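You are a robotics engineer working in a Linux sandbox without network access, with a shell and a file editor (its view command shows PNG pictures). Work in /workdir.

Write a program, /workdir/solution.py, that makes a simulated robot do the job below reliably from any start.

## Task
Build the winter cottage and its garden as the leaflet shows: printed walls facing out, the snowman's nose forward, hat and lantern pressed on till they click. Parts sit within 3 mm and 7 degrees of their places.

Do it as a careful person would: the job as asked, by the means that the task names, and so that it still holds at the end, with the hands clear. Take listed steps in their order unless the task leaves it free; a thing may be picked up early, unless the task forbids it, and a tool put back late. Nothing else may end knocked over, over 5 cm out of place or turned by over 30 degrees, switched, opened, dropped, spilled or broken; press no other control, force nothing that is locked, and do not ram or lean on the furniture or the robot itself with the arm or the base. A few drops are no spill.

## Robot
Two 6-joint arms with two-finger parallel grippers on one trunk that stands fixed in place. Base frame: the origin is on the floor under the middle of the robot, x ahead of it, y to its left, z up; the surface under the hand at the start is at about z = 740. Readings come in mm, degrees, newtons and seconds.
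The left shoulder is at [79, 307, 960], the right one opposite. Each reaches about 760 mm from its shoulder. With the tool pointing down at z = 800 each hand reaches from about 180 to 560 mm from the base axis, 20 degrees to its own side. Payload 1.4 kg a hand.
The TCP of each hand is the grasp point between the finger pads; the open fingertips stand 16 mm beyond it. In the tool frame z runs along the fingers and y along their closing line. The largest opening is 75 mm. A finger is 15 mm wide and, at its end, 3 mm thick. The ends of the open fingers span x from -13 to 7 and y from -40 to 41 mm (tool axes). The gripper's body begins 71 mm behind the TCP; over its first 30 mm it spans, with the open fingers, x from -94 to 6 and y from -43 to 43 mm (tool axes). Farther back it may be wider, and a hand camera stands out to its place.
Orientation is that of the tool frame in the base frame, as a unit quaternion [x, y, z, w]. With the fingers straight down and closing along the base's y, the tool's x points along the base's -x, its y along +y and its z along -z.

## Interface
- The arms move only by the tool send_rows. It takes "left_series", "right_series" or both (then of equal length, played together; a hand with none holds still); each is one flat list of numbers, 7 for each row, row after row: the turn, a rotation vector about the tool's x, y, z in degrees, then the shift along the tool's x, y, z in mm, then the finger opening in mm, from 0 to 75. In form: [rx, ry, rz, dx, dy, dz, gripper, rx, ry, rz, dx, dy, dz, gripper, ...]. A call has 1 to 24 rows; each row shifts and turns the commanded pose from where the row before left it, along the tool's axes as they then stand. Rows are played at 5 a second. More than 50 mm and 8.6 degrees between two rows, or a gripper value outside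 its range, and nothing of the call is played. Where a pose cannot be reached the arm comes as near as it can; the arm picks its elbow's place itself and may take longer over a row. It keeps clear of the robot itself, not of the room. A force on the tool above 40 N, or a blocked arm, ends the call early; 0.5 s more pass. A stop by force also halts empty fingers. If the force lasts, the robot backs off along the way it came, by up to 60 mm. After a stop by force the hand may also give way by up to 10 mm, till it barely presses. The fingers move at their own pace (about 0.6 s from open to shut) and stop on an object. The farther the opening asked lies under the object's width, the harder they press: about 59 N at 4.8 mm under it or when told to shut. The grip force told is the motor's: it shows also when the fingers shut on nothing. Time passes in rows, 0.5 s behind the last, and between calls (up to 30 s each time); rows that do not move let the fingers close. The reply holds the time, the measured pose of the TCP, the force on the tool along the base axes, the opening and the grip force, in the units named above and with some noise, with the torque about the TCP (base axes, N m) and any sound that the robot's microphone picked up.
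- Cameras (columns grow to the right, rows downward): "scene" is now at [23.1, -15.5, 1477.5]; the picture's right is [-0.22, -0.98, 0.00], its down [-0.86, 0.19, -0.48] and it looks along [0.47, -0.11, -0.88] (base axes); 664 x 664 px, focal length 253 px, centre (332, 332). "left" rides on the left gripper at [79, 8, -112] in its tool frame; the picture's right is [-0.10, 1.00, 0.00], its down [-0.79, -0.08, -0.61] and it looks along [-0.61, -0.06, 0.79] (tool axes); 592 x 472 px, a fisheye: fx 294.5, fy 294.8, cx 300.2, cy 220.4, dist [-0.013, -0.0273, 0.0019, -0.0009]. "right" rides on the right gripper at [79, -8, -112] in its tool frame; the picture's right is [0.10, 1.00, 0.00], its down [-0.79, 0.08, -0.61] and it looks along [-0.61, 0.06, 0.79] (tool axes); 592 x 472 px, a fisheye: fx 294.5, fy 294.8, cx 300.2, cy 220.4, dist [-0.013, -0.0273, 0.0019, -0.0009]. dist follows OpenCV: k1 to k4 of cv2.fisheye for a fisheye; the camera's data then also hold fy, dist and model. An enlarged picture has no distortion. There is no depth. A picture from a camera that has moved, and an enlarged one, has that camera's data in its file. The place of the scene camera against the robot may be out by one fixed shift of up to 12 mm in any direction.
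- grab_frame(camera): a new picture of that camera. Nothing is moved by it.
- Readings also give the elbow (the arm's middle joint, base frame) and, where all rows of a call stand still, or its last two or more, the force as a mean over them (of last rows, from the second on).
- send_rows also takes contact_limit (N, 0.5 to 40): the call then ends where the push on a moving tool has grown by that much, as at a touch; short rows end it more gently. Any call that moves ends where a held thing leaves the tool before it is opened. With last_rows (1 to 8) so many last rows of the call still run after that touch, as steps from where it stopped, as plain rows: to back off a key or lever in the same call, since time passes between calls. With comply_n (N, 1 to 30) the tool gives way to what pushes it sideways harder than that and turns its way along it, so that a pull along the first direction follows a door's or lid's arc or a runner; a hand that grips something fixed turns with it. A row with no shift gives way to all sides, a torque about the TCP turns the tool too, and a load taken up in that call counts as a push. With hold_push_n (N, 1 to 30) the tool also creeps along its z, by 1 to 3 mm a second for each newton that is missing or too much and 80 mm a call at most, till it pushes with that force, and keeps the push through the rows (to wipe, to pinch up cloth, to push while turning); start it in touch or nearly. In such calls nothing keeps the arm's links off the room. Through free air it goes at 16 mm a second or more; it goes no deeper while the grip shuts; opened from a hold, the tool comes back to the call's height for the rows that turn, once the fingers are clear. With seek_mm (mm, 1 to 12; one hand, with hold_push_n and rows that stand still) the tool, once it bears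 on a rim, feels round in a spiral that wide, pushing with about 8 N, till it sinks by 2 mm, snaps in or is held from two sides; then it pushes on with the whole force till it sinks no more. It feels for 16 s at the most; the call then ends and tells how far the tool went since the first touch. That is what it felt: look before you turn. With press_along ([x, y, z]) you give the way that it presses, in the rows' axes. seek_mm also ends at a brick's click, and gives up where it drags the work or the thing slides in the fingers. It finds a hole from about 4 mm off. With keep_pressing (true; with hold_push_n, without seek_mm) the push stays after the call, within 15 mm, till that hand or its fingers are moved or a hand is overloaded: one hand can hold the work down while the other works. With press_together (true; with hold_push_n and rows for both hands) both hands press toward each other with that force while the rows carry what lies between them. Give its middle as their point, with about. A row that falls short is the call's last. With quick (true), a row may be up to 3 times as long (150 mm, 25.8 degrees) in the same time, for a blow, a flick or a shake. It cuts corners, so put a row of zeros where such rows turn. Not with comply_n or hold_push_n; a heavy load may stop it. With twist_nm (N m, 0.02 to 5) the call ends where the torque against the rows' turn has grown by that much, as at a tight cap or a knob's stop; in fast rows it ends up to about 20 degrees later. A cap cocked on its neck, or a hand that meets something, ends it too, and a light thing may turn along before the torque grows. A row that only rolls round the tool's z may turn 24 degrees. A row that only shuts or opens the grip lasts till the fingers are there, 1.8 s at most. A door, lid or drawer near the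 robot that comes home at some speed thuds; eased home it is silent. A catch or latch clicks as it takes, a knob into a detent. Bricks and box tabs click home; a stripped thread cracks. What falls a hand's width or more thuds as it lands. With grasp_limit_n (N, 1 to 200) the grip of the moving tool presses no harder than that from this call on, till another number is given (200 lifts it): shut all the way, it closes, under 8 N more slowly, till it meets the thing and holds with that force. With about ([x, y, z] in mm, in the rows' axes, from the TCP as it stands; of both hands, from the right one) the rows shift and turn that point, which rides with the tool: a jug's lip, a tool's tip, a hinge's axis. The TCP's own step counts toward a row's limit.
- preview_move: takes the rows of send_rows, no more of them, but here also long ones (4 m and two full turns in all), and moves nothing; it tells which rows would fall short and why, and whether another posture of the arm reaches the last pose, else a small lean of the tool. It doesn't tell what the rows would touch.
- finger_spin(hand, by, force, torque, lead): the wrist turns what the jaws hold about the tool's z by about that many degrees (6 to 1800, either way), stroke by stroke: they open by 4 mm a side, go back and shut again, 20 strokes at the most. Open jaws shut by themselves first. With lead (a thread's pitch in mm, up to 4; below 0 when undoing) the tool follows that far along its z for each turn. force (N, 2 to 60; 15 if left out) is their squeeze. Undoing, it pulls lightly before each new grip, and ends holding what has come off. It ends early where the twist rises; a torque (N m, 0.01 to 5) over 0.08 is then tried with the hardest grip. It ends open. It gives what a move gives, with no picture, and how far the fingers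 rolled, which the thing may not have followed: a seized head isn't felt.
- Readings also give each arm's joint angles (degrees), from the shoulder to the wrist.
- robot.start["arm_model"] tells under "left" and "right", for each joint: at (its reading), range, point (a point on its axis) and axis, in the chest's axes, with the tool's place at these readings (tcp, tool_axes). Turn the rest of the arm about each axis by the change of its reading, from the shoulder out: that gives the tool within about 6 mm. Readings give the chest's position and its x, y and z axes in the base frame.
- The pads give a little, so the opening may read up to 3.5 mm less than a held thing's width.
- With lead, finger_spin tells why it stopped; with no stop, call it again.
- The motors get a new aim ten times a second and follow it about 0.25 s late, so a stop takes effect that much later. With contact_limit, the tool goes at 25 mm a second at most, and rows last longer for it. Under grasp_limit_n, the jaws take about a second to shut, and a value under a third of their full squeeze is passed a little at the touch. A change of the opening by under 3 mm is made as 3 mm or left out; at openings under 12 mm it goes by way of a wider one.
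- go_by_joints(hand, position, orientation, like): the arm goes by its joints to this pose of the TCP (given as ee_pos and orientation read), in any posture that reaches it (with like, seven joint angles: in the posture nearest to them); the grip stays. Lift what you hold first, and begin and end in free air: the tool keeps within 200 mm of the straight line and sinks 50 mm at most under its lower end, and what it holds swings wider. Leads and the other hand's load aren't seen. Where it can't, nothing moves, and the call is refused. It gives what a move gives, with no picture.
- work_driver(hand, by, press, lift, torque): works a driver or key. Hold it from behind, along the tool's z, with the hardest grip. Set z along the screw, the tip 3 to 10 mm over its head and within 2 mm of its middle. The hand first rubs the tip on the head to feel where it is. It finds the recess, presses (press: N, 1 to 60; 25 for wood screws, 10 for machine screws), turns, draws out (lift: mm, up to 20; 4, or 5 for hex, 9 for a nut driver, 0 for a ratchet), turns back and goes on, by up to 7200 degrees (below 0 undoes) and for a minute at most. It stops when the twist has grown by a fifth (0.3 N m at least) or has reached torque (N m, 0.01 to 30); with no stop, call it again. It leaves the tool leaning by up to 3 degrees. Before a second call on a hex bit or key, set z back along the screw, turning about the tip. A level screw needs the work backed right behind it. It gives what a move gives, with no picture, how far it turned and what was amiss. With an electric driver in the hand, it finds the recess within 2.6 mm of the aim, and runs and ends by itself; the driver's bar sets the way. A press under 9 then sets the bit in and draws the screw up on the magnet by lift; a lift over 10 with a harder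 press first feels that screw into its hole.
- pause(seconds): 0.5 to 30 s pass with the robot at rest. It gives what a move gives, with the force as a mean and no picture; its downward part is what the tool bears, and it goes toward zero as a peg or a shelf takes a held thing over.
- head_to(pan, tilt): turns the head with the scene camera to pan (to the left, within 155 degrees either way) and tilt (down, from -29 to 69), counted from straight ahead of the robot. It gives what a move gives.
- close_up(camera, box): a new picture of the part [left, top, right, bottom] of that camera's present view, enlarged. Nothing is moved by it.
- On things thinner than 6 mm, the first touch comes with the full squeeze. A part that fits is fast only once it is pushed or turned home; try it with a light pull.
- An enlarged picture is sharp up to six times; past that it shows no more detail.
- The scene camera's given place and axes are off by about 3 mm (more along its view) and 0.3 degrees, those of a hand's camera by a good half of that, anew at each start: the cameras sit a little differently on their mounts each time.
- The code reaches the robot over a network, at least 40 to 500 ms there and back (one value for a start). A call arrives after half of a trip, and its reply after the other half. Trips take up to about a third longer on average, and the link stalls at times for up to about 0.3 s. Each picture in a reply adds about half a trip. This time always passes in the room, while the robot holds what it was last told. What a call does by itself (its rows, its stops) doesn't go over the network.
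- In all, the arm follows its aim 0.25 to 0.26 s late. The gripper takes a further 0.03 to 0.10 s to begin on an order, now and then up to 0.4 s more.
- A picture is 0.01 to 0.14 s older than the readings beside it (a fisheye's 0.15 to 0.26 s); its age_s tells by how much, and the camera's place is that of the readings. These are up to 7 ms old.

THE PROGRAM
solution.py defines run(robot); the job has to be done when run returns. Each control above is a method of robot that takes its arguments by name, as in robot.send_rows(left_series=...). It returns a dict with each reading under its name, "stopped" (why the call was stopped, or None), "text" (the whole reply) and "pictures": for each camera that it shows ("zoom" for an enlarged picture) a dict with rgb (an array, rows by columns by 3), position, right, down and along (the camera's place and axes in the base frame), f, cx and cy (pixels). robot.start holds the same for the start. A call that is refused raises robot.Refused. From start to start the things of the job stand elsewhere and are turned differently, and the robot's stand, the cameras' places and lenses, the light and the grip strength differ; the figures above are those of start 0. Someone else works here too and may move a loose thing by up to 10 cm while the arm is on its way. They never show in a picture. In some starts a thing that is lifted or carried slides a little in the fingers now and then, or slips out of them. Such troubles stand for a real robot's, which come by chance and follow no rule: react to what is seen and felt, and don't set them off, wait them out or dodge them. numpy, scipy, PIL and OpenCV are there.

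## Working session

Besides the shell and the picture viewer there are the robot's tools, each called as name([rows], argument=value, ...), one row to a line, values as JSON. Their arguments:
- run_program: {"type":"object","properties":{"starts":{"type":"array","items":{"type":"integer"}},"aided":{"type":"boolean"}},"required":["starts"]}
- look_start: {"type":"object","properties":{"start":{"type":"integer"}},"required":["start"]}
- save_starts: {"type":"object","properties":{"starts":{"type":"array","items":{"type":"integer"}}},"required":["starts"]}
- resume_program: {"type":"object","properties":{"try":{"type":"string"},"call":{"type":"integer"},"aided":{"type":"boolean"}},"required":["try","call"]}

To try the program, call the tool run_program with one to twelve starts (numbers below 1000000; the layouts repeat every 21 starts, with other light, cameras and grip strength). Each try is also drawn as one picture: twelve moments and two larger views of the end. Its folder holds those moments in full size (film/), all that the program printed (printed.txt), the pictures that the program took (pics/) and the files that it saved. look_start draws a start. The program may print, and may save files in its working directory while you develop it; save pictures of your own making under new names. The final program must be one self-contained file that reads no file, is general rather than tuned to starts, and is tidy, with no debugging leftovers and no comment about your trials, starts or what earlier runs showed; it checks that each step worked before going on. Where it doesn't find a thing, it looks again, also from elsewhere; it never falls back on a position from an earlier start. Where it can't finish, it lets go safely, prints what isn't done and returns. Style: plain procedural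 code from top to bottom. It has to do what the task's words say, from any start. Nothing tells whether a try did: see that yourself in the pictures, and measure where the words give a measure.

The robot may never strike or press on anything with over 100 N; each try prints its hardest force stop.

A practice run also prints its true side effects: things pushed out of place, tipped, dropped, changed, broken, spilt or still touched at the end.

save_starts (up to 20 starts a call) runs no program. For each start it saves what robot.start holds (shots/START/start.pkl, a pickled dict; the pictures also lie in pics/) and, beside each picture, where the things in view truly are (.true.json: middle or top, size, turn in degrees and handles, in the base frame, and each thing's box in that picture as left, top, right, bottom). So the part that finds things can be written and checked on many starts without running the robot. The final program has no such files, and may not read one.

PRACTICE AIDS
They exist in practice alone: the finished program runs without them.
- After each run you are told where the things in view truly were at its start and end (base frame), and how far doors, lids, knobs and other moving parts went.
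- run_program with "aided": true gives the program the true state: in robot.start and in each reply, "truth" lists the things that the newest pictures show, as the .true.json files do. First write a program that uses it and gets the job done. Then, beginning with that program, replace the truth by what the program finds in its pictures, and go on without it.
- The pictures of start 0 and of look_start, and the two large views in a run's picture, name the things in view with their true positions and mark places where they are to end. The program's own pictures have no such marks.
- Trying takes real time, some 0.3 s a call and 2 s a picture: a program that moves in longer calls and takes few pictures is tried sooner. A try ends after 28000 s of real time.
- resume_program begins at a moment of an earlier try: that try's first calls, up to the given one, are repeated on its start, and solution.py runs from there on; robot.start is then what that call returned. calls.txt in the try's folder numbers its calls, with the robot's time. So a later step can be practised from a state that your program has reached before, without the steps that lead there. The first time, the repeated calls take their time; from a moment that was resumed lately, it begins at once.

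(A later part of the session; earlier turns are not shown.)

run_program(starts=[137,138,139,140,141,142,143,144,145,146,147,148])

```text
start 137: the program ran to its end; ended at 1660 s after 814 calls; force stops 0; side effects: none; picture: runs/040_start137/film.png
truly, at the start (base frame, mm): snowy garden base middle [499.0, -114.0, 749.0], turned -85.0 degrees; door gable middle [541.0, 226.0, 800.0], turned -89.0 degrees; window gable middle [581.0, 226.0, 800.0], turned -89.0 degrees; side wall middle [461.0, 225.0, 780.0], turned -89.0 degrees; side wall middle [501.0, 225.0, 780.0], turned -89.0 degrees; picket fence middle [462.0, 121.0, 767.0], turned -89.0 degrees; picket fence middle [502.0, 121.0, 767.0], turned -89.0 degrees; picket fence middle [542.0, 122.0, 767.0], turned -89.0 degrees; picket fence middle [582.0, 122.0, 767.0], turned -89.0 degrees; cottage roof middle [357.0, 184.0, 778.0], turned -54.0 degrees; battery tea light middle [356.0, -203.0, 758.0], turned -56.0 degrees; green paper tree middle [603.0, -487.0, 788.0], turned 81.0 degrees; teal paper tree middle [261.0, -239.0, 779.0], turned 88.0 degrees; gold paper tree middle [492.0, -512.0, 770.0], turned 159.0 degrees; snowman body middle [623.0, -321.0, 772.0], turned 96.0 degrees; snowman head middle [362.0, -365.0, 749.0], turned 28.0 degrees
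truly, at the end (base frame, mm): snowy garden base middle [499.0, -114.0, 749.0], turned -85.0 degrees; door gable middle [500.0, -114.0, 802.0], turned -85.0 degrees; window gable middle [568.0, -108.0, 802.0], turned 95.0 degrees; side wall middle [538.0, -149.0, 782.0], turned 5.0 degrees; side wall middle [530.0, -72.0, 782.0], turned -175.0 degrees; picket fence middle [476.0, -233.0, 769.0], turned -175.0 degrees; picket fence middle [454.0, 0.0, 769.0], turned 5.0 degrees; picket fence middle [430.0, -188.0, 769.0], turned -85.0 degrees; picket fence middle [417.0, -53.0, 769.0], turned -84.0 degrees; cottage roof middle [534.0, -111.0, 844.0], turned -85.0 degrees; green paper tree middle [546.0, -15.0, 796.0], turned 97.0 degrees; teal paper tree middle [564.0, -203.0, 787.0], turned 44.0 degrees; gold paper tree middle [475.0, -38.0, 778.0], turned -107.0 degrees; snowman body middle [472.0, -186.0, 780.0], turned 142.0 degrees; snowman head middle [468.0, -186.0, 797.0], turned -85.0 degrees; lamp post middle [458.0, -80.0, 783.0], turned 115.0 degrees
every part was seen in its place

start 138: the program ran to its end; ended at 1883 s after 817 calls; force stops 0; side effects: none; picture: runs/040_start138/film.png
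truly, at the start (base frame, mm): snowy garden base middle [475.0, -145.0, 749.0], turned -87.0 degrees; door gable middle [523.0, 171.0, 800.0], turned -89.0 degrees; window gable middle [563.0, 172.0, 800.0], turned -89.0 degrees; side wall middle [443.0, 170.0, 780.0], turned -89.0 degrees; side wall middle [483.0, 170.0, 780.0], turned -89.0 degrees; picket fence middle [445.0, 66.0, 767.0], turned -89.0 degrees; picket fence middle [485.0, 66.0, 767.0], turned -89.0 degrees; picket fence middle [525.0, 67.0, 767.0], turned -89.0 degrees; picket fence middle [565.0, 68.0, 767.0], turned -89.0 degrees; cottage roof middle [327.0, 119.0, 778.0], turned -118.0 degrees; battery tea light middle [271.0, -36.0, 758.0], turned 167.0 degrees; green paper tree middle [612.0, -340.0, 788.0], turned -116.0 degrees; teal paper tree middle [365.0, -347.0, 779.0], turned 107.0 degrees; gold paper tree middle [309.0, -276.0, 770.0], turned -118.0 degrees; snowman body middle [713.0, -483.0, 772.0], turned -114.0 degrees; snowman head middle [612.0, -200.0, 749.0], turned 154.0 degrees
truly, at the end (base frame, mm): snowy garden base middle [475.0, -145.0, 749.0], turned -87.0 degrees; door gable middle [475.0, -145.0, 802.0], turned -87.0 degrees; window gable middle [544.0, -141.0, 802.0], turned 93.0 degrees; side wall middle [512.0, -181.0, 782.0], turned 3.0 degrees; side wall middle [508.0, -105.0, 782.0], turned -177.0 degrees; picket fence middle [447.0, -264.0, 769.0], turned -177.0 degrees; picket fence middle [434.0, -30.0, 769.0], turned 3.0 degrees; picket fence middle [402.0, -217.0, 769.0], turned -87.0 degrees; picket fence middle [395.0, -82.0, 769.0], turned -87.0 degrees; cottage roof middle [509.0, -143.0, 844.0], turned 93.0 degrees; green paper tree middle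 [526.0, -48.0, 796.0], turned -122.0 degrees; teal paper tree middle [535.0, -236.0, 787.0], turned 120.0 degrees; gold paper tree middle [454.0, -68.0, 778.0], turned 15.0 degrees; snowman body middle [445.0, -217.0, 780.0], turned -82.0 degrees; snowman head middle [442.0, -217.0, 797.0], turned -87.0 degrees; lamp post middle [436.0, -109.0, 783.0], turned 17.0 degrees
every part was seen in its place

start 139: the program ran to its end; ended at 1443 s after 751 calls; force stops 0; side effects: none; picture: runs/040_start139/film.png
truly, at the start (base frame, mm): snowy garden base middle [470.0, -60.0, 749.0], turned -90.0 degrees; door gable middle [518.0, 258.0, 800.0], turned -90.0 degrees; window gable middle [558.0, 258.0, 800.0], turned -90.0 degrees; side wall middle [438.0, 258.0, 780.0], turned -90.0 degrees; side wall middle [478.0, 258.0, 780.0], turned -90.0 degrees; picket fence middle [438.0, 154.0, 767.0], turned -90.0 degrees; picket fence middle [478.0, 154.0, 767.0], turned -90.0 degrees; picket fence middle [518.0, 154.0, 767.0], turned -90.0 degrees; picket fence middle [558.0, 154.0, 767.0], turned -90.0 degrees; cottage roof middle [301.0, 184.0, 778.0], turned -18.0 degrees; battery tea light middle [330.0, 13.0, 758.0], turned -85.0 degrees; green paper tree middle [594.0, -191.0, 788.0], turned 3.0 degrees; teal paper tree middle [693.0, -326.0, 779.0], turned 136.0 degrees; gold paper tree middle [320.0, -208.0, 770.0], turned 3.0 degrees; snowman body middle [712.0, -447.0, 772.0], turned -165.0 degrees; snowman head middle [358.0, -353.0, 749.0], turned 156.0 degrees
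truly, at the end (base frame, mm): snowy garden base middle [470.0, -60.0, 749.0], turned -90.0 degrees; door gable middle [470.0, -60.0, 802.0], turned -90.0 degrees; window gable middle [539.0, -60.0, 802.0], turned 90.0 degrees; side wall middle [505.0, -21.0, 782.0], turned -180.0 degrees; picket fence middle [436.0, -177.0, 769.0], turned 0.0 degrees; picket fence middle [436.0, 57.0, 769.0], turned 0.0 degrees; picket fence middle [394.0, -128.0, 769.0], turned -90.0 degrees; picket fence middle [394.0, 8.0, 769.0], turned -90.0 degrees; cottage roof middle [505.0, -60.0, 844.0], turned -90.0 degrees; green paper tree middle [525.0, 33.0, 796.0], turned -18.0 degrees; teal paper tree middle [526.0, -154.0, 787.0], turned 155.0 degrees; gold paper tree middle [454.0, 18.0, 778.0], turned -6.0 degrees; snowman body middle [436.0, -130.0, 780.0], turned -115.0 degrees; snowman head middle [433.0, -130.0, 797.0], turned -91.0 degrees; lamp post middle [432.0, -23.0, 783.0], turned -35.0 degrees; gate post middle [394.0, -37.0, 775.0], turned -90.0 degrees
every part was seen in its place

start 140: the program ran to its end; ended at 1896 s after 958 calls; force stops 0; side effects: none; picture: runs/040_start140/film.png
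truly, at the start (base frame, mm): snowy garden base middle [520.0, -110.0, 749.0], turned -90.0 degrees; door gable middle [592.0, 200.0, 800.0], turned -91.0 degrees; window gable middle [632.0, 200.0, 800.0], turned -91.0 degrees; side wall middle [512.0, 201.0, 780.0], turned -91.0 degrees; side wall middle [552.0, 201.0, 780.0], turned -91.0 degrees; picket fence middle [511.0, 97.0, 767.0], turned -91.0 degrees; picket fence middle [551.0, 97.0, 767.0], turned -91.0 degrees; picket fence middle [591.0, 96.0, 767.0], turned -91.0 degrees; picket fence middle [631.0, 96.0, 767.0], turned -91.0 degrees; cottage roof middle [405.0, 135.0, 778.0], turned -106.0 degrees; battery tea light middle [352.0, -49.0, 758.0], turned -152.0 degrees; green paper tree middle [638.0, -484.0, 788.0], turned -162.0 degrees; teal paper tree middle [340.0, -201.0, 779.0], turned 171.0 degrees; gold paper tree middle [691.0, -415.0, 770.0], turned -135.0 degrees; snowman body middle [455.0, -428.0, 772.0], turned 177.0 degrees; snowman head middle [360.0, -138.0, 749.0], turned 61.0 degrees
truly, at the end (base frame, mm): snowy garden base middle [489.0, -110.0, 749.0], turned -90.0 degrees; door gable middle [490.0, -110.0, 802.0], turned -90.0 degrees; window gable middle [561.0, -110.0, 802.0], turned 90.0 degrees; side wall middle [524.0, -148.0, 782.0], turned 0.0 degrees; side wall middle [524.0, -71.0, 782.0], turned -180.0 degrees; picket fence middle [455.0, -227.0, 769.0], turned 0.0 degrees; picket fence middle [454.0, 7.0, 769.0], turned 0.0 degrees; picket fence middle [413.0, -178.0, 769.0], turned -89.0 degrees; picket fence middle [412.0, -42.0, 769.0], turned -89.0 degrees; cottage roof middle [523.0, -110.0, 845.0], turned -90.0 degrees; green paper tree middle [544.0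, -16.0, 796.0], turned -162.0 degrees; teal paper tree middle [545.0, -203.0, 787.0], turned 162.0 degrees; gold paper tree middle [472.0, -32.0, 778.0], turned -85.0 degrees; snowman body middle [455.0, -180.0, 780.0], turned 178.0 degrees; snowman head middle [452.0, -180.0, 797.0], turned -89.0 degrees; lamp post middle [451.0, -72.0, 783.0], turned 140.0 degrees
every part was seen in its place

start 141: the program ran to its end; ended at 1544 s after 792 calls; force stops 0; side effects: none; picture: runs/040_start141/film.png
truly, at the start (base frame, mm): snowy garden base middle [489.0, -45.0, 749.0], turned -92.0 degrees; door gable middle [511.0, 255.0, 800.0], turned -88.0 degrees; window gable middle [551.0, 256.0, 800.0], turned -88.0 degrees; side wall middle [431.0, 253.0, 780.0], turned -88.0 degrees; side wall middle [471.0, 254.0, 780.0], turned -88.0 degrees; picket fence middle [434.0, 149.0, 767.0], turned -88.0 degrees; picket fence middle [474.0, 150.0, 767.0], turned -88.0 degrees; picket fence middle [514.0, 151.0, 767.0], turned -88.0 degrees; picket fence middle [554.0, 152.0, 767.0], turned -88.0 degrees; cottage roof middle [332.0, 194.0, 778.0], turned -66.0 degrees; battery tea light middle [296.0, -11.0, 758.0], turned 107.0 degrees; green paper tree middle [346.0, -323.0, 788.0], turned 42.0 degrees; teal paper tree middle [360.0, -245.0, 779.0], turned -71.0 degrees; gold paper tree middle [563.0, -472.0, 770.0], turned 128.0 degrees; snowman body middle [675.0, -349.0, 772.0], turned 51.0 degrees; snowman head middle [267.0, 49.0, 749.0], turned 136.0 degrees
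truly, at the end (base frame, mm): snowy garden base middle [489.0, -45.0, 749.0], turned -92.0 degrees; door gable middle [490.0, -46.0, 802.0], turned -92.0 degrees; side wall middle [526.0, -8.0, 782.0], turned 178.0 degrees; picket fence middle [451.0, -161.0, 769.0], turned -2.0 degrees; picket fence middle [460.0, 73.0, 769.0], turned -2.0 degrees; picket fence middle [411.0, -110.0, 769.0], turned -92.0 degrees; picket fence middle [416.0, 25.0, 769.0], turned -92.0 degrees; cottage roof middle [524.0, -47.0, 844.0], turned -92.0 degrees; green paper tree middle [548.0, 47.0, 796.0], turned 141.0 degrees; teal paper tree middle [542.0, -142.0, 787.0], turned -72.0 degrees; gold paper tree middle [476.0, 32.0, 778.0], turned 116.0 degrees; snowman body middle [453.0, -114.0, 780.0], turned 80.0 degrees; snowman head middle [450.0, -114.0, 797.0], turned -91.0 degrees; lamp post middle [453.0, -6.0, 783.0], turned 51.0 degrees; gate post middle [414.0, -20.0, 775.0], turned -92.0 degrees; gate post middle [412.0, -66.0, 775.0], turned -3.0 degrees
every part was seen in its place

start 142: the program ran to its end; ended at 1685 s after 769 calls; force stops 0; side effects: none; picture: runs/040_start142/film.png
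truly, at the start (base frame, mm): snowy garden base middle [438.0, 4.0, 749.0], turned -91.0 degrees; door gable middle [522.0, 303.0, 800.0], turned -91.0 degrees; window gable middle [562.0, 302.0, 800.0], turned -91.0 degrees; side wall middle [442.0, 305.0, 780.0], turned -91.0 degrees; side wall middle [482.0, 304.0, 780.0], turned -91.0 degrees; picket fence middle [440.0, 201.0, 767.0], turned -91.0 degrees; picket fence middle [480.0, 200.0, 767.0], turned -91.0 degrees; picket fence middle [520.0, 199.0, 767.0], turned -91.0 degrees; picket fence middle [560.0, 198.0, 767.0], turned -91.0 degrees; cottage roof middle [323.0, 234.0, 778.0], turned -118.0 degrees; battery tea light middle [285.0, -152.0, 758.0], turned -152.0 degrees; green paper tree middle [271.0, -224.0, 788.0], turned -51.0 degrees; teal paper tree middle [550.0, -265.0, 784.0], turned -90.0 degrees; gold paper tree middle [665.0, -260.0, 770.0], turned -63.0 degrees; snowman body middle [331.0, -225.0, 772.0], turned -135.0 degrees; snowman head middle [343.0, -317.0, 749.0], turned 57.0 degrees
truly, at the end (base frame, mm): snowy garden base middle [438.0, 4.0, 749.0], turned -91.0 degrees; door gable middle [438.0, 4.0, 802.0], turned -91.0 degrees; window gable middle [508.0, 2.0, 802.0], turned 89.0 degrees; side wall middle [474.0, 41.0, 782.0], turned 179.0 degrees; picket fence middle [401.0, -113.0, 769.0], turned -1.0 degrees; picket fence middle [407.0, 121.0, 769.0], turned -1.0 degrees; picket fence middle [361.0, -63.0, 769.0], turned -91.0 degrees; picket fence middle [364.0, 74.0, 769.0], turned -91.0 degrees; cottage roof middle [473.0, 3.0, 844.0], turned -91.0 degrees; green paper tree middle [496.0, 97.0, 796.0], turned -3.0 degrees; teal paper tree middle [492.0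, -92.0, 787.0], turned -102.0 degrees; gold paper tree middle [424.0, 82.0, 778.0], turned -106.0 degrees; snowman body middle [403.0, -66.0, 780.0], turned -115.0 degrees; lamp post middle [401.0, 42.0, 783.0], turned 151.0 degrees; gate post middle [362.0, 28.0, 775.0], turned -91.0 degrees; gate post middle [361.0, -18.0, 775.0], turned -1.0 degrees
every part was seen in its place

start 143: the program ran to its end; ended at 1505 s after 782 calls; force stops 0; side effects: none; picture: runs/040_start143/film.png
truly, at the start (base frame, mm): snowy garden base middle [497.0, -57.0, 749.0], turned -94.0 degrees; door gable middle [546.0, 263.0, 800.0], turned -94.0 degrees; window gable middle [585.0, 260.0, 800.0], turned -94.0 degrees; side wall middle [466.0, 269.0, 780.0], turned -94.0 degrees; side wall middle [506.0, 266.0, 780.0], turned -94.0 degrees; picket fence middle [458.0, 165.0, 767.0], turned -94.0 degrees; picket fence middle [498.0, 162.0, 767.0], turned -94.0 degrees; picket fence middle [538.0, 159.0, 767.0], turned -94.0 degrees; picket fence middle [578.0, 156.0, 767.0], turned -94.0 degrees; cottage roof middle [333.0, 142.0, 778.0], turned -87.0 degrees; battery tea light middle [312.0, 244.0, 758.0], turned 131.0 degrees; green paper tree middle [635.0, -456.0, 788.0], turned 63.0 degrees; teal paper tree middle [683.0, -304.0, 779.0], turned 13.0 degrees; gold paper tree middle [367.0, -413.0, 770.0], turned -18.0 degrees; snowman body middle [352.0, -191.0, 772.0], turned -147.0 degrees; snowman head middle [303.0, -84.0, 749.0], turned -112.0 degrees
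truly, at the end (base frame, mm): snowy garden base middle [476.0, -56.0, 749.0], turned -94.0 degrees; door gable middle [477.0, -56.0, 802.0], turned -94.0 degrees; side wall middle [513.0, -20.0, 782.0], turned 176.0 degrees; picket fence middle [434.0, -170.0, 769.0], turned 176.0 degrees; picket fence middle [450.0, 63.0, 769.0], turned -4.0 degrees; picket fence middle [396.0, -118.0, 769.0], turned -94.0 degrees; picket fence middle [405.0, 17.0, 769.0], turned -94.0 degrees; cottage roof middle [510.0, -58.0, 844.0], turned -94.0 degrees; green paper tree middle [538.0, 34.0, 796.0], turned 67.0 degrees; teal paper tree middle [525.0, -154.0, 787.0], turned 59.0 degrees; gold paper tree middle [465.0, 22.0, 778.0], turned -142.0 degrees; snowman body middle [437.0, -124.0, 780.0], turned -130.0 degrees; snowman head middle [434.0, -123.0, 797.0], turned -93.0 degrees; lamp post middle [441.0, -15.0, 783.0], turned -16.0 degrees; gate post middle [402.0, -28.0, 775.0], turned -94.0 degrees; gate post middle [399.0, -74.0, 775.0], turned -3.0 degrees
every part was seen in its place

start 144: the program ran to its end; ended at 1962 s after 910 calls; force stops 0; side effects: none; picture: runs/040_start144/film.png
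truly, at the start (base frame, mm): snowy garden base middle [454.0, -72.0, 749.0], turned -94.0 degrees; door gable middle [468.0, 275.0, 800.0], turned -91.0 degrees; window gable middle [508.0, 274.0, 800.0], turned -91.0 degrees; side wall middle [388.0, 277.0, 780.0], turned -91.0 degrees; side wall middle [428.0, 276.0, 780.0], turned -91.0 degrees; picket fence middle [386.0, 173.0, 767.0], turned -91.0 degrees; picket fence middle [426.0, 172.0, 767.0], turned -91.0 degrees; picket fence middle [466.0, 171.0, 767.0], turned -91.0 degrees; picket fence middle [506.0, 170.0, 767.0], turned -91.0 degrees; cottage roof middle [262.0, 119.0, 778.0], turned -87.0 degrees; battery tea light middle [309.0, 216.0, 758.0], turned 29.0 degrees; green paper tree middle [284.0, -229.0, 788.0], turned -148.0 degrees; teal paper tree middle [268.0, -310.0, 779.0], turned 178.0 degrees; gold paper tree middle [575.0, -327.0, 770.0], turned -95.0 degrees; snowman body middle [444.0, -455.0, 772.0], turned -169.0 degrees; snowman head middle [232.0, -391.0, 749.0], turned -77.0 degrees
truly, at the end (base frame, mm): snowy garden base middle [454.0, -72.0, 749.0], turned -94.0 degrees; door gable middle [455.0, -72.0, 802.0], turned -94.0 degrees; side wall middle [492.0, -36.0, 782.0], turned 176.0 degrees; picket fence middle [412.0, -186.0, 769.0], turned 176.0 degrees; picket fence middle [428.0, 47.0, 769.0], turned -5.0 degrees; picket fence middle [373.0, -134.0, 769.0], turned -94.0 degrees; picket fence middle [383.0, 1.0, 769.0], turned -94.0 degrees; cottage roof middle [489.0, -75.0, 844.0], turned -94.0 degrees; green paper tree middle [516.0, 17.0, 796.0], turned -151.0 degrees; teal paper tree middle [503.0, -170.0, 787.0], turned 104.0 degrees; gold paper tree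 middle [443.0, 7.0, 778.0], turned -59.0 degrees; snowman body middle [415.0, -139.0, 780.0], turned -90.0 degrees; snowman head middle [411.0, -139.0, 797.0], turned -93.0 degrees; lamp post middle [419.0, -31.0, 783.0], turned 94.0 degrees; gate post middle [380.0, -44.0, 775.0], turned -94.0 degrees; gate post middle [376.0, -89.0, 775.0], turned -4.0 degrees
every part was seen in its place

start 145: the program ran to its end; ended at 1541 s after 825 calls; force stops 0; side effects: none; picture: runs/040_start145/film.png
truly, at the start (base frame, mm): snowy garden base middle [418.0, -12.0, 749.0], turned -89.0 degrees; door gable middle [485.0, 322.0, 800.0], turned -92.0 degrees; window gable middle [525.0, 320.0, 800.0], turned -92.0 degrees; side wall middle [405.0, 325.0, 780.0], turned -92.0 degrees; side wall middle [445.0, 323.0, 780.0], turned -92.0 degrees; picket fence middle [401.0, 221.0, 767.0], turned -92.0 degrees; picket fence middle [441.0, 219.0, 767.0], turned -92.0 degrees; picket fence middle [481.0, 218.0, 767.0], turned -92.0 degrees; picket fence middle [521.0, 216.0, 767.0], turned -92.0 degrees; cottage roof middle [288.0, 293.0, 778.0], turned 122.0 degrees; battery tea light middle [269.0, 99.0, 758.0], turned 117.0 degrees; green paper tree middle [237.0, -231.0, 788.0], turned 170.0 degrees; teal paper tree middle [612.0, -196.0, 779.0], turned 80.0 degrees; gold paper tree middle [217.0, -119.0, 770.0], turned 28.0 degrees; snowman body middle [630.0, -318.0, 772.0], turned 118.0 degrees; snowman head middle [217.0, 46.0, 749.0], turned 2.0 degrees
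truly, at the end (base frame, mm): snowy garden base middle [418.0, -12.0, 749.0], turned -88.0 degrees; door gable middle [418.0, -12.0, 802.0], turned -89.0 degrees; side wall middle [452.0, 27.0, 782.0], turned -178.0 degrees; picket fence middle [387.0, -130.0, 769.0], turned 2.0 degrees; picket fence middle [381.0, 104.0, 769.0], turned 1.0 degrees; picket fence middle [343.0, -83.0, 769.0], turned -89.0 degrees; picket fence middle [340.0, 53.0, 769.0], turned -88.0 degrees; cottage roof middle [451.0, -11.0, 844.0], turned 92.0 degrees; green paper tree middle [471.0, 84.0, 796.0], turned -178.0 degrees; teal paper tree middle [476.0, -105.0, 787.0], turned 154.0 degrees; gold paper tree middle [399.0, 65.0, 778.0], turned 120.0 degrees; snowman body middle [386.0, -83.0, 780.0], turned 159.0 degrees; lamp post middle [379.0, 25.0, 783.0], turned -125.0 degrees; gate post middle [341.0, 9.0, 775.0], turned -89.0 degrees; gate post middle [342.0, -38.0, 775.0], turned 1.0 degrees; snowman hat middle [386.0, -83.0, 812.0], turned 13.0 degrees
every part was seen in its place

start 146: the program ran to its end; ended at 1489 s after 786 calls; force stops 0; side effects: none; picture: runs/040_start146/film.png
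truly, at the start (base frame, mm): snowy garden base middle [420.0, -60.0, 749.0], turned -90.0 degrees; door gable middle [495.0, 262.0, 800.0], turned -96.0 degrees; window gable middle [535.0, 258.0, 800.0], turned -96.0 degrees; side wall middle [415.0, 270.0, 780.0], turned -96.0 degrees; side wall middle [455.0, 266.0, 780.0], turned -96.0 degrees; picket fence middle [405.0, 167.0, 767.0], turned -96.0 degrees; picket fence middle [445.0, 163.0, 767.0], turned -96.0 degrees; picket fence middle [484.0, 159.0, 767.0], turned -96.0 degrees; picket fence middle [524.0, 155.0, 767.0], turned -96.0 degrees; cottage roof middle [286.0, 153.0, 778.0], turned -71.0 degrees; battery tea light middle [230.0, -107.0, 758.0], turned 119.0 degrees; green paper tree middle [232.0, -191.0, 788.0], turned -48.0 degrees; teal paper tree middle [544.0, -79.0, 779.0], turned 67.0 degrees; gold paper tree middle [581.0, -395.0, 770.0], turned 161.0 degrees; snowman body middle [525.0, -436.0, 772.0], turned 86.0 degrees; snowman head middle [295.0, -139.0, 749.0], turned 145.0 degrees
truly, at the end (base frame, mm): snowy garden base middle [420.0, -60.0, 749.0], turned -90.0 degrees; door gable middle [421.0, -60.0, 802.0], turned -90.0 degrees; window gable middle [489.0, -60.0, 802.0], turned 90.0 degrees; side wall middle [455.0, -21.0, 782.0], turned 180.0 degrees; picket fence middle [386.0, -177.0, 769.0], turned 180.0 degrees; picket fence middle [386.0, 57.0, 769.0], turned 0.0 degrees; picket fence middle [344.0, -128.0, 769.0], turned -90.0 degrees; picket fence middle [344.0, 8.0, 769.0], turned -90.0 degrees; cottage roof middle [455.0, -60.0, 845.0], turned -90.0 degrees; green paper tree middle [476.0, 34.0, 796.0], turned -47.0 degrees; teal paper tree middle [476.0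, -155.0, 787.0], turned 67.0 degrees; gold paper tree middle [404.0, 17.0, 778.0], turned -159.0 degrees; snowman body middle [386.0, -130.0, 780.0], turned 148.0 degrees; snowman head middle [383.0, -130.0, 797.0], turned -91.0 degrees; lamp post middle [382.0, -22.0, 783.0], turned 17.0 degrees; gate post middle [344.0, -37.0, 775.0], turned -90.0 degrees
every part was seen in its place

start 147: the program ran to its end; ended at 2082 s after 971 calls; force stops 0; side effects: none; picture: runs/040_start147/film.png
truly, at the start (base frame, mm): snowy garden base middle [529.0, -127.0, 749.0], turned -89.0 degrees; door gable middle [563.0, 191.0, 800.0], turned -91.0 degrees; window gable middle [603.0, 190.0, 800.0], turned -91.0 degrees; side wall middle [483.0, 193.0, 780.0], turned -91.0 degrees; side wall middle [523.0, 192.0, 780.0], turned -91.0 degrees; picket fence middle [481.0, 89.0, 767.0], turned -91.0 degrees; picket fence middle [521.0, 88.0, 767.0], turned -91.0 degrees; picket fence middle [561.0, 87.0, 767.0], turned -91.0 degrees; picket fence middle [601.0, 86.0, 767.0], turned -91.0 degrees; cottage roof middle [365.0, 117.0, 778.0], turned 95.0 degrees; battery tea light middle [320.0, -8.0, 758.0], turned -101.0 degrees; green paper tree middle [394.0, -213.0, 788.0], turned -12.0 degrees; teal paper tree middle [349.0, -382.0, 779.0], turned 179.0 degrees; gold paper tree middle [389.0, -319.0, 770.0], turned 101.0 degrees; snowman body middle [571.0, -509.0, 772.0], turned -165.0 degrees; snowman head middle [369.0, -146.0, 749.0], turned 153.0 degrees
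truly, at the end (base frame, mm): snowy garden base middle [489.0, -128.0, 749.0], turned -90.0 degrees; door gable middle [489.0, -128.0, 802.0], turned -91.0 degrees; window gable middle [559.0, -129.0, 802.0], turned 90.0 degrees; side wall middle [523.0, -167.0, 782.0], turned 0.0 degrees; side wall middle [524.0, -90.0, 782.0], turned 180.0 degrees; picket fence middle [454.0, -245.0, 769.0], turned 180.0 degrees; picket fence middle [456.0, -11.0, 769.0], turned -1.0 degrees; picket fence middle [412.0, -195.0, 769.0], turned -90.0 degrees; picket fence middle [413.0, -59.0, 769.0], turned -90.0 degrees; cottage roof middle [525.0, -128.0, 845.0], turned 89.0 degrees; green paper tree middle [545.0, -34.0, 796.0], turned 19.0 degrees; teal paper tree middle [544.0, -223.0, 787.0], turned -161.0 degrees; gold paper tree middle [474.0, -50.0, 778.0], turned -180.0 degrees; snowman body middle [455.0, -198.0, 780.0], turned -106.0 degrees; snowman head middle [452.0, -198.0, 797.0], turned -90.0 degrees; lamp post middle [452.0, -90.0, 783.0], turned -37.0 degrees
every part was seen in its place

start 148: the program ran to its end; ended at 1729 s after 878 calls; force stops 0; side effects: none; picture: runs/040_start148/film.png
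truly, at the start (base frame, mm): snowy garden base middle [503.0, -128.0, 749.0], turned -87.0 degrees; door gable middle [568.0, 189.0, 800.0], turned -89.0 degrees; window gable middle [608.0, 189.0, 800.0], turned -89.0 degrees; side wall middle [488.0, 188.0, 780.0], turned -89.0 degrees; side wall middle [528.0, 188.0, 780.0], turned -89.0 degrees; picket fence middle [489.0, 84.0, 767.0], turned -89.0 degrees; picket fence middle [529.0, 84.0, 767.0], turned -89.0 degrees; picket fence middle [569.0, 85.0, 767.0], turned -89.0 degrees; picket fence middle [609.0, 85.0, 767.0], turned -89.0 degrees; cottage roof middle [381.0, 185.0, 778.0], turned 125.0 degrees; battery tea light middle [346.0, 5.0, 758.0], turned -36.0 degrees; green paper tree middle [655.0, -512.0, 788.0], turned -41.0 degrees; teal paper tree middle [663.0, -372.0, 779.0], turned 60.0 degrees; gold paper tree middle [444.0, -515.0, 770.0], turned 63.0 degrees; snowman body middle [655.0, -264.0, 772.0], turned 173.0 degrees; snowman head middle [367.0, -106.0, 749.0], turned -27.0 degrees
truly, at the end (base frame, mm): snowy garden base middle [483.0, -129.0, 749.0], turned -87.0 degrees; door gable middle [483.0, -129.0, 802.0], turned -87.0 degrees; window gable middle [552.0, -125.0, 802.0], turned 93.0 degrees; side wall middle [520.0, -165.0, 782.0], turned 3.0 degrees; side wall middle [516.0, -88.0, 782.0], turned -177.0 degrees; picket fence middle [455.0, -247.0, 769.0], turned 3.0 degrees; picket fence middle [443.0, -13.0, 769.0], turned 3.0 degrees; picket fence middle [411.0, -200.0, 769.0], turned -87.0 degrees; picket fence middle [404.0, -65.0, 769.0], turned -87.0 degrees; cottage roof middle [519.0, -127.0, 844.0], turned 93.0 degrees; green paper tree middle [534.0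, -32.0, 796.0], turned -36.0 degrees; teal paper tree middle [543.0, -220.0, 787.0], turned 117.0 degrees; gold paper tree middle [462.0, -52.0, 778.0], turned 126.0 degrees; snowman body middle [453.0, -200.0, 780.0], turned -166.0 degrees; snowman head middle [450.0, -200.0, 797.0], turned -87.0 degrees; lamp post middle [443.0, -93.0, 783.0], turned -35.0 degrees
every part was seen in its place
```

```bash
cd /workdir; cmp solution.py solution_final_E.py && echo same; ls runs/040_start137 runs/040_start137/film; head -5 runs/040_start137/calls.txt | cut -c1-300; for d in runs/040*; do echo "$d snap $(grep -c -i snap $d/calls.txt) thud $(grep -c -i thud $d/calls.txt) left $(grep -c -i 'left the tool' $d/calls.txt) blocked $(grep -c -i 'blocked' $d/calls.txt) stopped $(grep -c -i 'stopped' $d/calls.txt) | $(cat $d/printed.txt | tr '\n' ';' | cut -c1-200)"; done
cat > /tmp/meas.py <<'EOF'
import numpy as np
R={137:((499,-114,-85),dict(door=(500,-114),win=(568,-108),sw=[(538,-149),(530,-72)],fe=[(476,-233),(454,0),(430,-188),(417,-53)],roof=(534,-111),green=(546,-15),teal=(564,-203),gold=(475,-38),body=(472,-186),lamp=(458,-80))),
138:((475,-145,-87),dict(door=(475,-145),win=(544,-141),sw=[(512,-181),(508,-105)],fe=[(447,-264),(434,-30),(402,-217),(395,-82)],roof=(509,-143),green=(526,-48),teal=(535,-236),gold=(454,-68),body=(445,-217),lamp=(436,-109))),
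139:((470,-60,-90),dict(door=(470,-60),win=(539,-60),sw=[(505,-21)],fe=[(436,-177),(436,57),(394,-128),(394,8)],roof=(505,-60),green=(525,33),teal=(526,-154),gold=(454,18),body=(436,-130),lamp=(432,-23),gate=[(394,-37)])),
140:((489,-110,-90),dict(door=(490,-110),win=(561,-110),sw=[(524,-148),(524,-71)],fe=[(455,-227),(454,7),(413,-178),(412,-42)],roof=(523,-110),green=(544,-16),teal=(545,-203),gold=(472,-32),body=(455,-180),lamp=(451,-72))),
141:((489,-45,-92),dict(door=(490,-46),sw=[(526,-8)],fe=[(451,-161),(460,73),(411,-110),(416,25)],roof=(524,-47),green=(548,47),teal=(542,-142),gold=(476,32),body=(453,-114),lamp=(453,-6),gate=[(414,-20),(412,-66)])),
142:((438,4,-91),dict(door=(438,4),win=(508,2),sw=[(474,41)],fe=[(401,-113),(407,121),(361,-63),(364,74)],roof=(473,3),green=(496,97),teal=(492,-92),gold=(424,82),body=(403,-66),lamp=(401,42),gate=[(362,28),(361,-18)])),
143:((476,-56,-94),dict(door=(477,-56),sw=[(513,-20)],fe=[(434,-170),(450,63),(396,-118),(405,17)],roof=(510,-58),green=(538,34),teal=(525,-154),gold=(465,22),body=(437,-124),lamp=(441,-15),gate=[(402,-28),(399,-74)])),
144:((454,-72,-94),dict(door=(455,-72),sw=[(492,-36)],fe=[(412,-186),(428,47),(373,-134),(383,1)],roof=(489,-75),green=(516,17),teal=(503,-170),gold=(443,7),body=(415,-139),lamp=(419,-31),gate=[(380,-44),(376,-89)])),
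145:((418,-12,-88.5),dict(door=(418,-12),sw=[(452,27)],fe=[(387,-130),(381,104),(343,-83),(340,53)],roof=(451,-11),green=(471,84),teal=(476,-105),gold=(399,65),body=(386,-83),lamp=(379,25),gate=[(341,9),(342,-38)])),
146:((420,-60,-90),dict(door=(421,-60),win=(489,-60),sw=[(455,-21)],fe=[(386,-177),(386,57),(344,-128),(344,8)],roof=(455,-60),green=(476,34),teal=(476,-155),gold=(404,17),body=(386,-130),lamp=(382,-22),gate=[(344,-37)])),
147:((489,-128,-90),dict(door=(489,-128),win=(559,-129),sw=[(523,-167),(524,-90)],fe=[(454,-245),(456,-11),(412,-195),(413,-59)],roof=(525,-128),green=(545,-34),teal=(544,-223),gold=(474,-50),body=(455,-198),lamp=(452,-90))),
148:((483,-129,-87),dict(door=(483,-129),win=(552,-125),sw=[(520,-165),(516,-88)],fe=[(455,-247),(443,-13),(411,-200),(404,-65)],roof=(519,-127),green=(534,-32),teal=(543,-220),gold=(462,-52),body=(453,-200),lamp=(443,-93)))}
P=dict(door=[(0,.5)],win=[(0,69.5)],sw=[(-38.5,35),(38.5,35)],fe=[(-68,-76),(68,-76),(-117,-34),(117,-34)],roof=[(0,35)],green=[(-94,56)],teal=[(94,56)],gold=[(-78,-16)],body=[(70,-34)],lamp=[(-38,-38)],gate=[(-23,-76),(23,-76)])
for s,((x,y,a),d) in R.items():
    c,n=np.cos(np.radians(a)),np.sin(np.radians(a)); e=[]
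    for k,v in d.items():
        for p in np.atleast_2d(v): e.append((round(min(np.hypot(x+c*u-n*w-p[0],y+n*u+c*w-p[1]) for u,w in P[k]),1),k))
    print(s,[(float(a),b) for a,b in sorted(e)[-2:]])
EOF
python3 /tmp/meas.py
```

```text
same
runs/040_start137:
calls.txt
film
film.png
pics
printed.txt
solution.py

runs/040_start137/film:
00_0s.png
01_58s.png
02_104s.png
03_169s.png
04_282s.png
05_398s.png
06_613s.png
07_797s.png
08_981s.png
09_1214s.png
10_1418s.png
11_1660s.png
1 1.3 s go_by_joints
2 2.3 s go_by_joints
3 3.7 s head_to
4 7.1 s send_rows
5 10.5 s send_rows
runs/040_start137 snap 0 thud 0 left 0 blocked 0 stopped 0 | every part was seen in its place;
runs/040_start138 snap 0 thud 0 left 0 blocked 0 stopped 0 | every part was seen in its place;
runs/040_start139 snap 0 thud 0 left 0 blocked 0 stopped 0 | every part was seen in its place;
runs/040_start140 snap 0 thud 0 left 0 blocked 0 stopped 0 | every part was seen in its place;
runs/040_start141 snap 0 thud 0 left 0 blocked 0 stopped 0 | every part was seen in its place;
runs/040_start142 snap 0 thud 0 left 0 blocked 0 stopped 0 | every part was seen in its place;
runs/040_start143 snap 0 thud 0 left 0 blocked 0 stopped 0 | every part was seen in its place;
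runs/040_start144 snap 0 thud 0 left 0 blocked 0 stopped 0 | every part was seen in its place;
runs/040_start145 snap 0 thud 0 left 0 blocked 0 stopped 0 | every part was seen in its place;
runs/040_start146 snap 0 thud 0 left 0 blocked 0 stopped 0 | every part was seen in its place;
runs/040_start147 snap 0 thud 0 left 0 blocked 0 stopped 0 | every part was seen in its place;
runs/040_start148 snap 0 thud 0 left 0 blocked 0 stopped 0 | every part was seen in its place;
137 [(1.0, 'teal'), (1.3, 'gold')]
138 [(1.0, 'roof'), (1.1, 'fe')]
139 [(1.0, 'lamp'), (1.4, 'green')]
140 [(1.0, 'teal'), (2.5, 'win')]
141 [(1.1, 'teal'), (1.5, 'gold')]
142 [(1.1, 'fe'), (1.1, 'teal')]
143 [(1.0, 'gold'), (1.0, 'roof')]
144 [(0.9, 'gate'), (1.0, 'green')]
145 [(1.3, 'fe'), (2.0, 'roof')]
146 [(1.0, 'gold'), (1.0, 'teal')]
147 [(1.4, 'fe'), (1.4, 'teal')]
148 [(0.9, 'gold'), (1.1, 'roof')]
```

View /workdir/runs/040_start140/film.png

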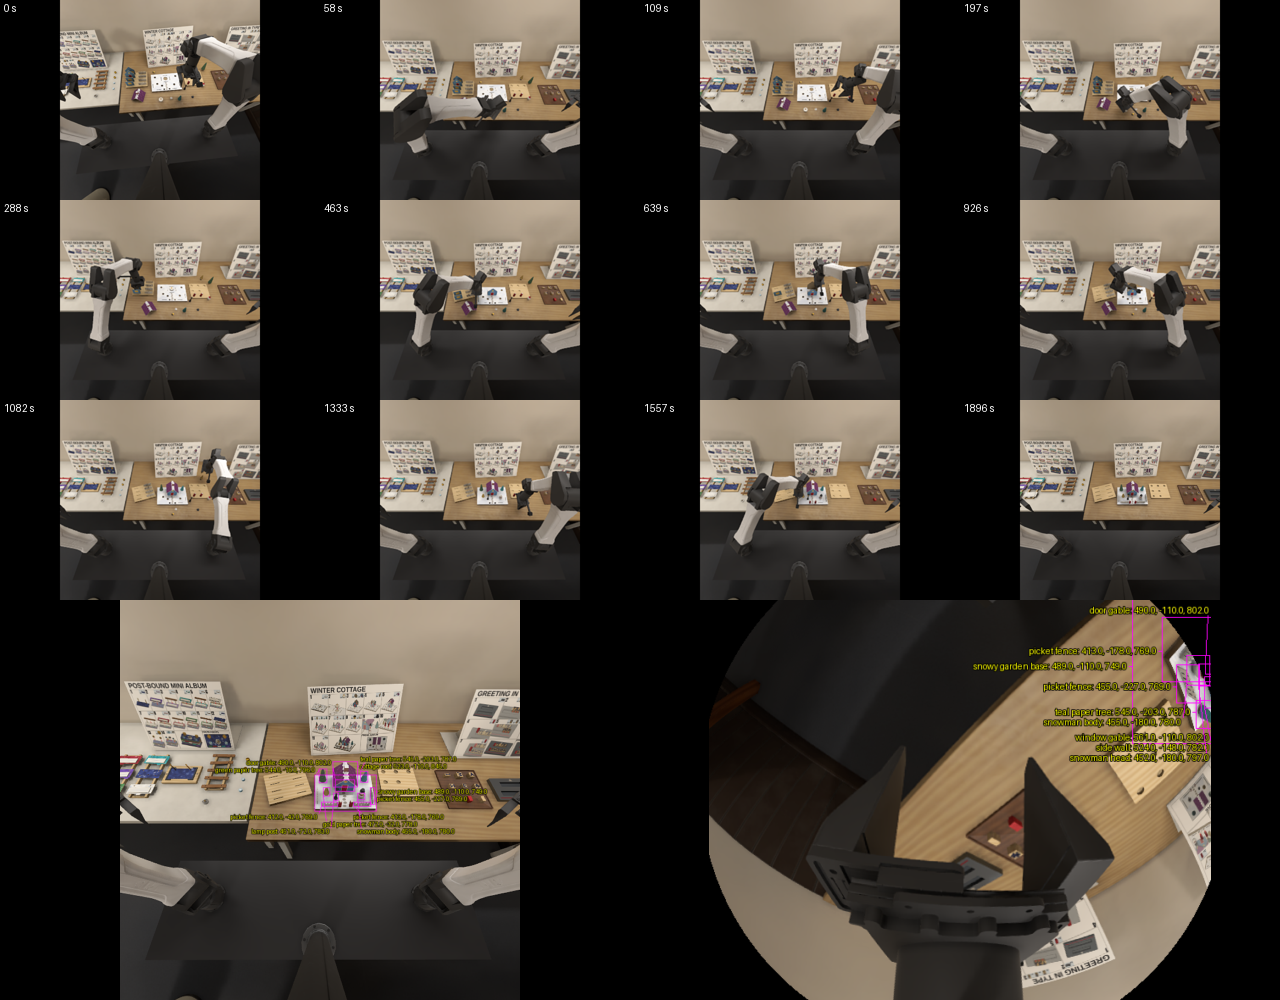

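```bash
cd /workdir; cmp solution.py solution_final_E.py && echo same; ls runs | grep '^040'; ls runs/040_start140; ls runs/040_start140/film; ls runs/040_start140/pics | tail -20; cat dev/sheet.py; for d in runs/040_start*; do echo $d; cat $d/printed.txt | tail -5; done
```

```text
same
040_start137
040_start138
040_start139
040_start140
040_start141
040_start142
040_start143
040_start144
040_start145
040_start146
040_start147
040_start148
calls.txt
film
film.png
pics
printed.txt
solution.py
00_0s.png
01_58s.png
02_109s.png
03_197s.png
04_288s.png
05_463s.png
06_639s.png
07_926s.png
08_1082s.png
09_1333s.png
10_1557s.png
11_1896s.png
980_right.json
980_right.png
981_zoom.json
981_zoom.png
984_right.json
984_right.png
985_zoom.json
985_zoom.png
989_right.json
989_right.png
990_zoom.json
990_zoom.png
993_right.json
993_right.png
994_zoom.json
994_zoom.png
997_right.json
997_right.png
998_zoom.json
998_zoom.png
import sys,glob,cv2,numpy as np
def sheet(files,out,cols=4,size=400):
    ims=[]
    for f in files:
        im=cv2.imread(f) if isinstance(f,str) else f
        h,w=im.shape[:2];s=size/max(h,w)
        im=cv2.resize(im,None,fx=s,fy=s,interpolation=cv2.INTER_AREA if s<1 else cv2.INTER_CUBIC)
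        c=np.zeros((size,size,3),np.uint8);c[:im.shape[0],:im.shape[1]]=im[:size,:size]
        if isinstance(f,str): cv2.putText(c,f.split('/')[-1][:-4],(3,14),0,0.45,(0,255,0),1)
        ims.append(c)
    while len(ims)%cols: ims.append(np.zeros_like(ims[0]))
    cv2.imwrite(out,np.vstack([np.hstack(ims[i:i+cols]) for i in range(0,len(ims),cols)]))
if __name__=='__main__':
    sheet(sys.argv[3:],'/workdir/pics/a.png',int(sys.argv[1]),int(sys.argv[2]))
runs/040_start137
every part was seen in its place
runs/040_start138
every part was seen in its place
runs/040_start139
every part was seen in its place
runs/040_start140
every part was seen in its place
runs/040_start141
every part was seen in its place
runs/040_start142
every part was seen in its place
runs/040_start143
every part was seen in its place
runs/040_start144
every part was seen in its place
runs/040_start145
every part was seen in its place
runs/040_start146
every part was seen in its place
runs/040_start147
every part was seen in its place
runs/040_start148
every part was seen in its place
```

```bash
cd /workdir; python3 - <<'E'
import glob,cv2,numpy as np,os
for d in sorted(glob.glob('runs/040_start*')):
    f=sorted(glob.glob(d+'/film/11_*.png'))[0]
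    print(d,cv2.imread(f).shape,cv2.imread(d+'/film.png').shape)
    fs=sorted(glob.glob(d+'/pics/*.png'),key=lambda p:int(os.path.basename(p).split('_')[0]))
    print([os.path.basename(x) for x in fs[-14:]])
E
tail -40 runs/040_start140/calls.txt | cut -c1-160
```

```text
runs/040_start137 (400, 640, 3) (1000, 1280, 3)
['845_right.png', '846_zoom.png', '849_right.png', '850_zoom.png', '852_right.png', '853_zoom.png', '856_right.png', '857_zoom.png', '861_left.png', '862_zoom.png', '867_right.png', '868_zoom.png', '871_right.png', '872_zoom.png']
runs/040_start138 (400, 640, 3) (1000, 1280, 3)
['848_right.png', '849_zoom.png', '853_right.png', '854_zoom.png', '857_right.png', '858_zoom.png', '861_right.png', '862_zoom.png', '867_left.png', '868_zoom.png', '873_right.png', '874_zoom.png', '877_right.png', '878_zoom.png']
runs/040_start139 (400, 640, 3) (1000, 1280, 3)
['780_right.png', '781_zoom.png', '783_right.png', '784_zoom.png', '786_right.png', '787_zoom.png', '790_right.png', '791_zoom.png', '796_left.png', '797_zoom.png', '802_right.png', '803_zoom.png', '805_right.png', '806_zoom.png']
runs/040_start140 (400, 640, 3) (1000, 1280, 3)
['989_right.png', '990_zoom.png', '993_right.png', '994_zoom.png', '997_right.png', '998_zoom.png', '1000_right.png', '1001_zoom.png', '1006_left.png', '1007_zoom.png', '1012_right.png', '1013_zoom.png', '1016_right.png', '1017_zoom.png']
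runs/040_start141 (400, 640, 3) (1000, 1280, 3)
['821_right.png', '822_zoom.png', '824_right.png', '825_zoom.png', '827_right.png', '828_zoom.png', '831_right.png', '832_zoom.png', '837_left.png', '838_zoom.png', '844_right.png', '845_zoom.png', '848_right.png', '849_zoom.png']
runs/040_start142 (400, 640, 3) (1000, 1280, 3)
['800_right.png', '801_zoom.png', '803_right.png', '804_zoom.png', '806_right.png', '807_zoom.png', '810_right.png', '811_zoom.png', '816_left.png', '817_zoom.png', '823_right.png', '824_zoom.png', '826_right.png', '827_zoom.png']
runs/040_start143 (400, 640, 3) (1000, 1280, 3)
['809_right.png', '810_zoom.png', '813_right.png', '814_zoom.png', '816_right.png', '817_zoom.png', '822_right.png', '823_zoom.png', '828_left.png', '829_zoom.png', '834_right.png', '835_zoom.png', '837_right.png', '838_zoom.png']
runs/040_start144 (400, 640, 3) (1000, 1280, 3)
['945_right.png', '946_zoom.png', '948_right.png', '949_zoom.png', '953_right.png', '954_zoom.png', '959_left.png', '960_zoom.png', '963_left.png', '964_zoom.png', '967_left.png', '968_zoom.png', '970_left.png', '971_zoom.png']
runs/040_start145 (400, 640, 3) (1000, 1280, 3)
['858_right.png', '859_zoom.png', '861_right.png', '862_zoom.png', '864_right.png', '865_zoom.png', '869_right.png', '870_zoom.png', '876_left.png', '877_zoom.png', '880_left.png', '881_zoom.png', '883_left.png', '884_zoom.png']
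runs/040_start146 (400, 640, 3) (1000, 1280, 3)
['815_right.png', '816_zoom.png', '819_right.png', '820_zoom.png', '822_right.png', '823_zoom.png', '826_right.png', '827_zoom.png', '832_left.png', '833_zoom.png', '838_right.png', '839_zoom.png', '842_right.png', '843_zoom.png']
runs/040_start147 (400, 640, 3) (1000, 1280, 3)
['1004_right.png', '1005_zoom.png', '1007_right.png', '1008_zoom.png', '1011_right.png', '1012_zoom.png', '1014_right.png', '1015_zoom.png', '1020_left.png', '1021_zoom.png', '1026_right.png', '1027_zoom.png', '1030_right.png', '1031_zoom.png']
runs/040_start148 (400, 640, 3) (1000, 1280, 3)
['910_right.png', '911_zoom.png', '913_right.png', '914_zoom.png', '916_right.png', '917_zoom.png', '920_right.png', '921_zoom.png', '925_left.png', '926_zoom.png', '931_right.png', '932_zoom.png', '935_right.png', '936_zoom.png']
919 1806.1 s send_rows
920 1806.3 s grab_frame
921 1806.7 s close_up
922 1810.5 s send_rows
923 1813.6 s send_rows
924 1813.8 s grab_frame
925 1814.1 s close_up
926 1818.6 s send_rows
927 1822.4 s send_rows
928 1822.6 s grab_frame
929 1823.0 s close_up
930 1829.0 s send_rows
931 1834.5 s send_rows
932 1834.6 s grab_frame
933 1835.0 s close_up
934 1838.9 s send_rows
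935 1842.0 s send_rows
936 1842.2 s grab_frame
937 1842.5 s close_up
938 1848.6 s send_rows
939 1848.7 s grab_frame
940 1849.1 s close_up
941 1852.9 s send_rows
942 1856.2 s send_rows
943 1860.2 s send_rows
944 1863.8 s send_rows
945 1864.0 s grab_frame
946 1864.3 s close_up
947 1868.8 s send_rows
948 1872.7 s send_rows
949 1876.2 s send_rows
950 1879.7 s send_rows
951 1879.9 s grab_frame
952 1880.2 s close_up
953 1884.2 s send_rows
954 1887.4 s send_rows
955 1887.6 s grab_frame
956 1887.9 s close_up
957 1892.1 s send_rows
958 1896.0 s send_rows
```

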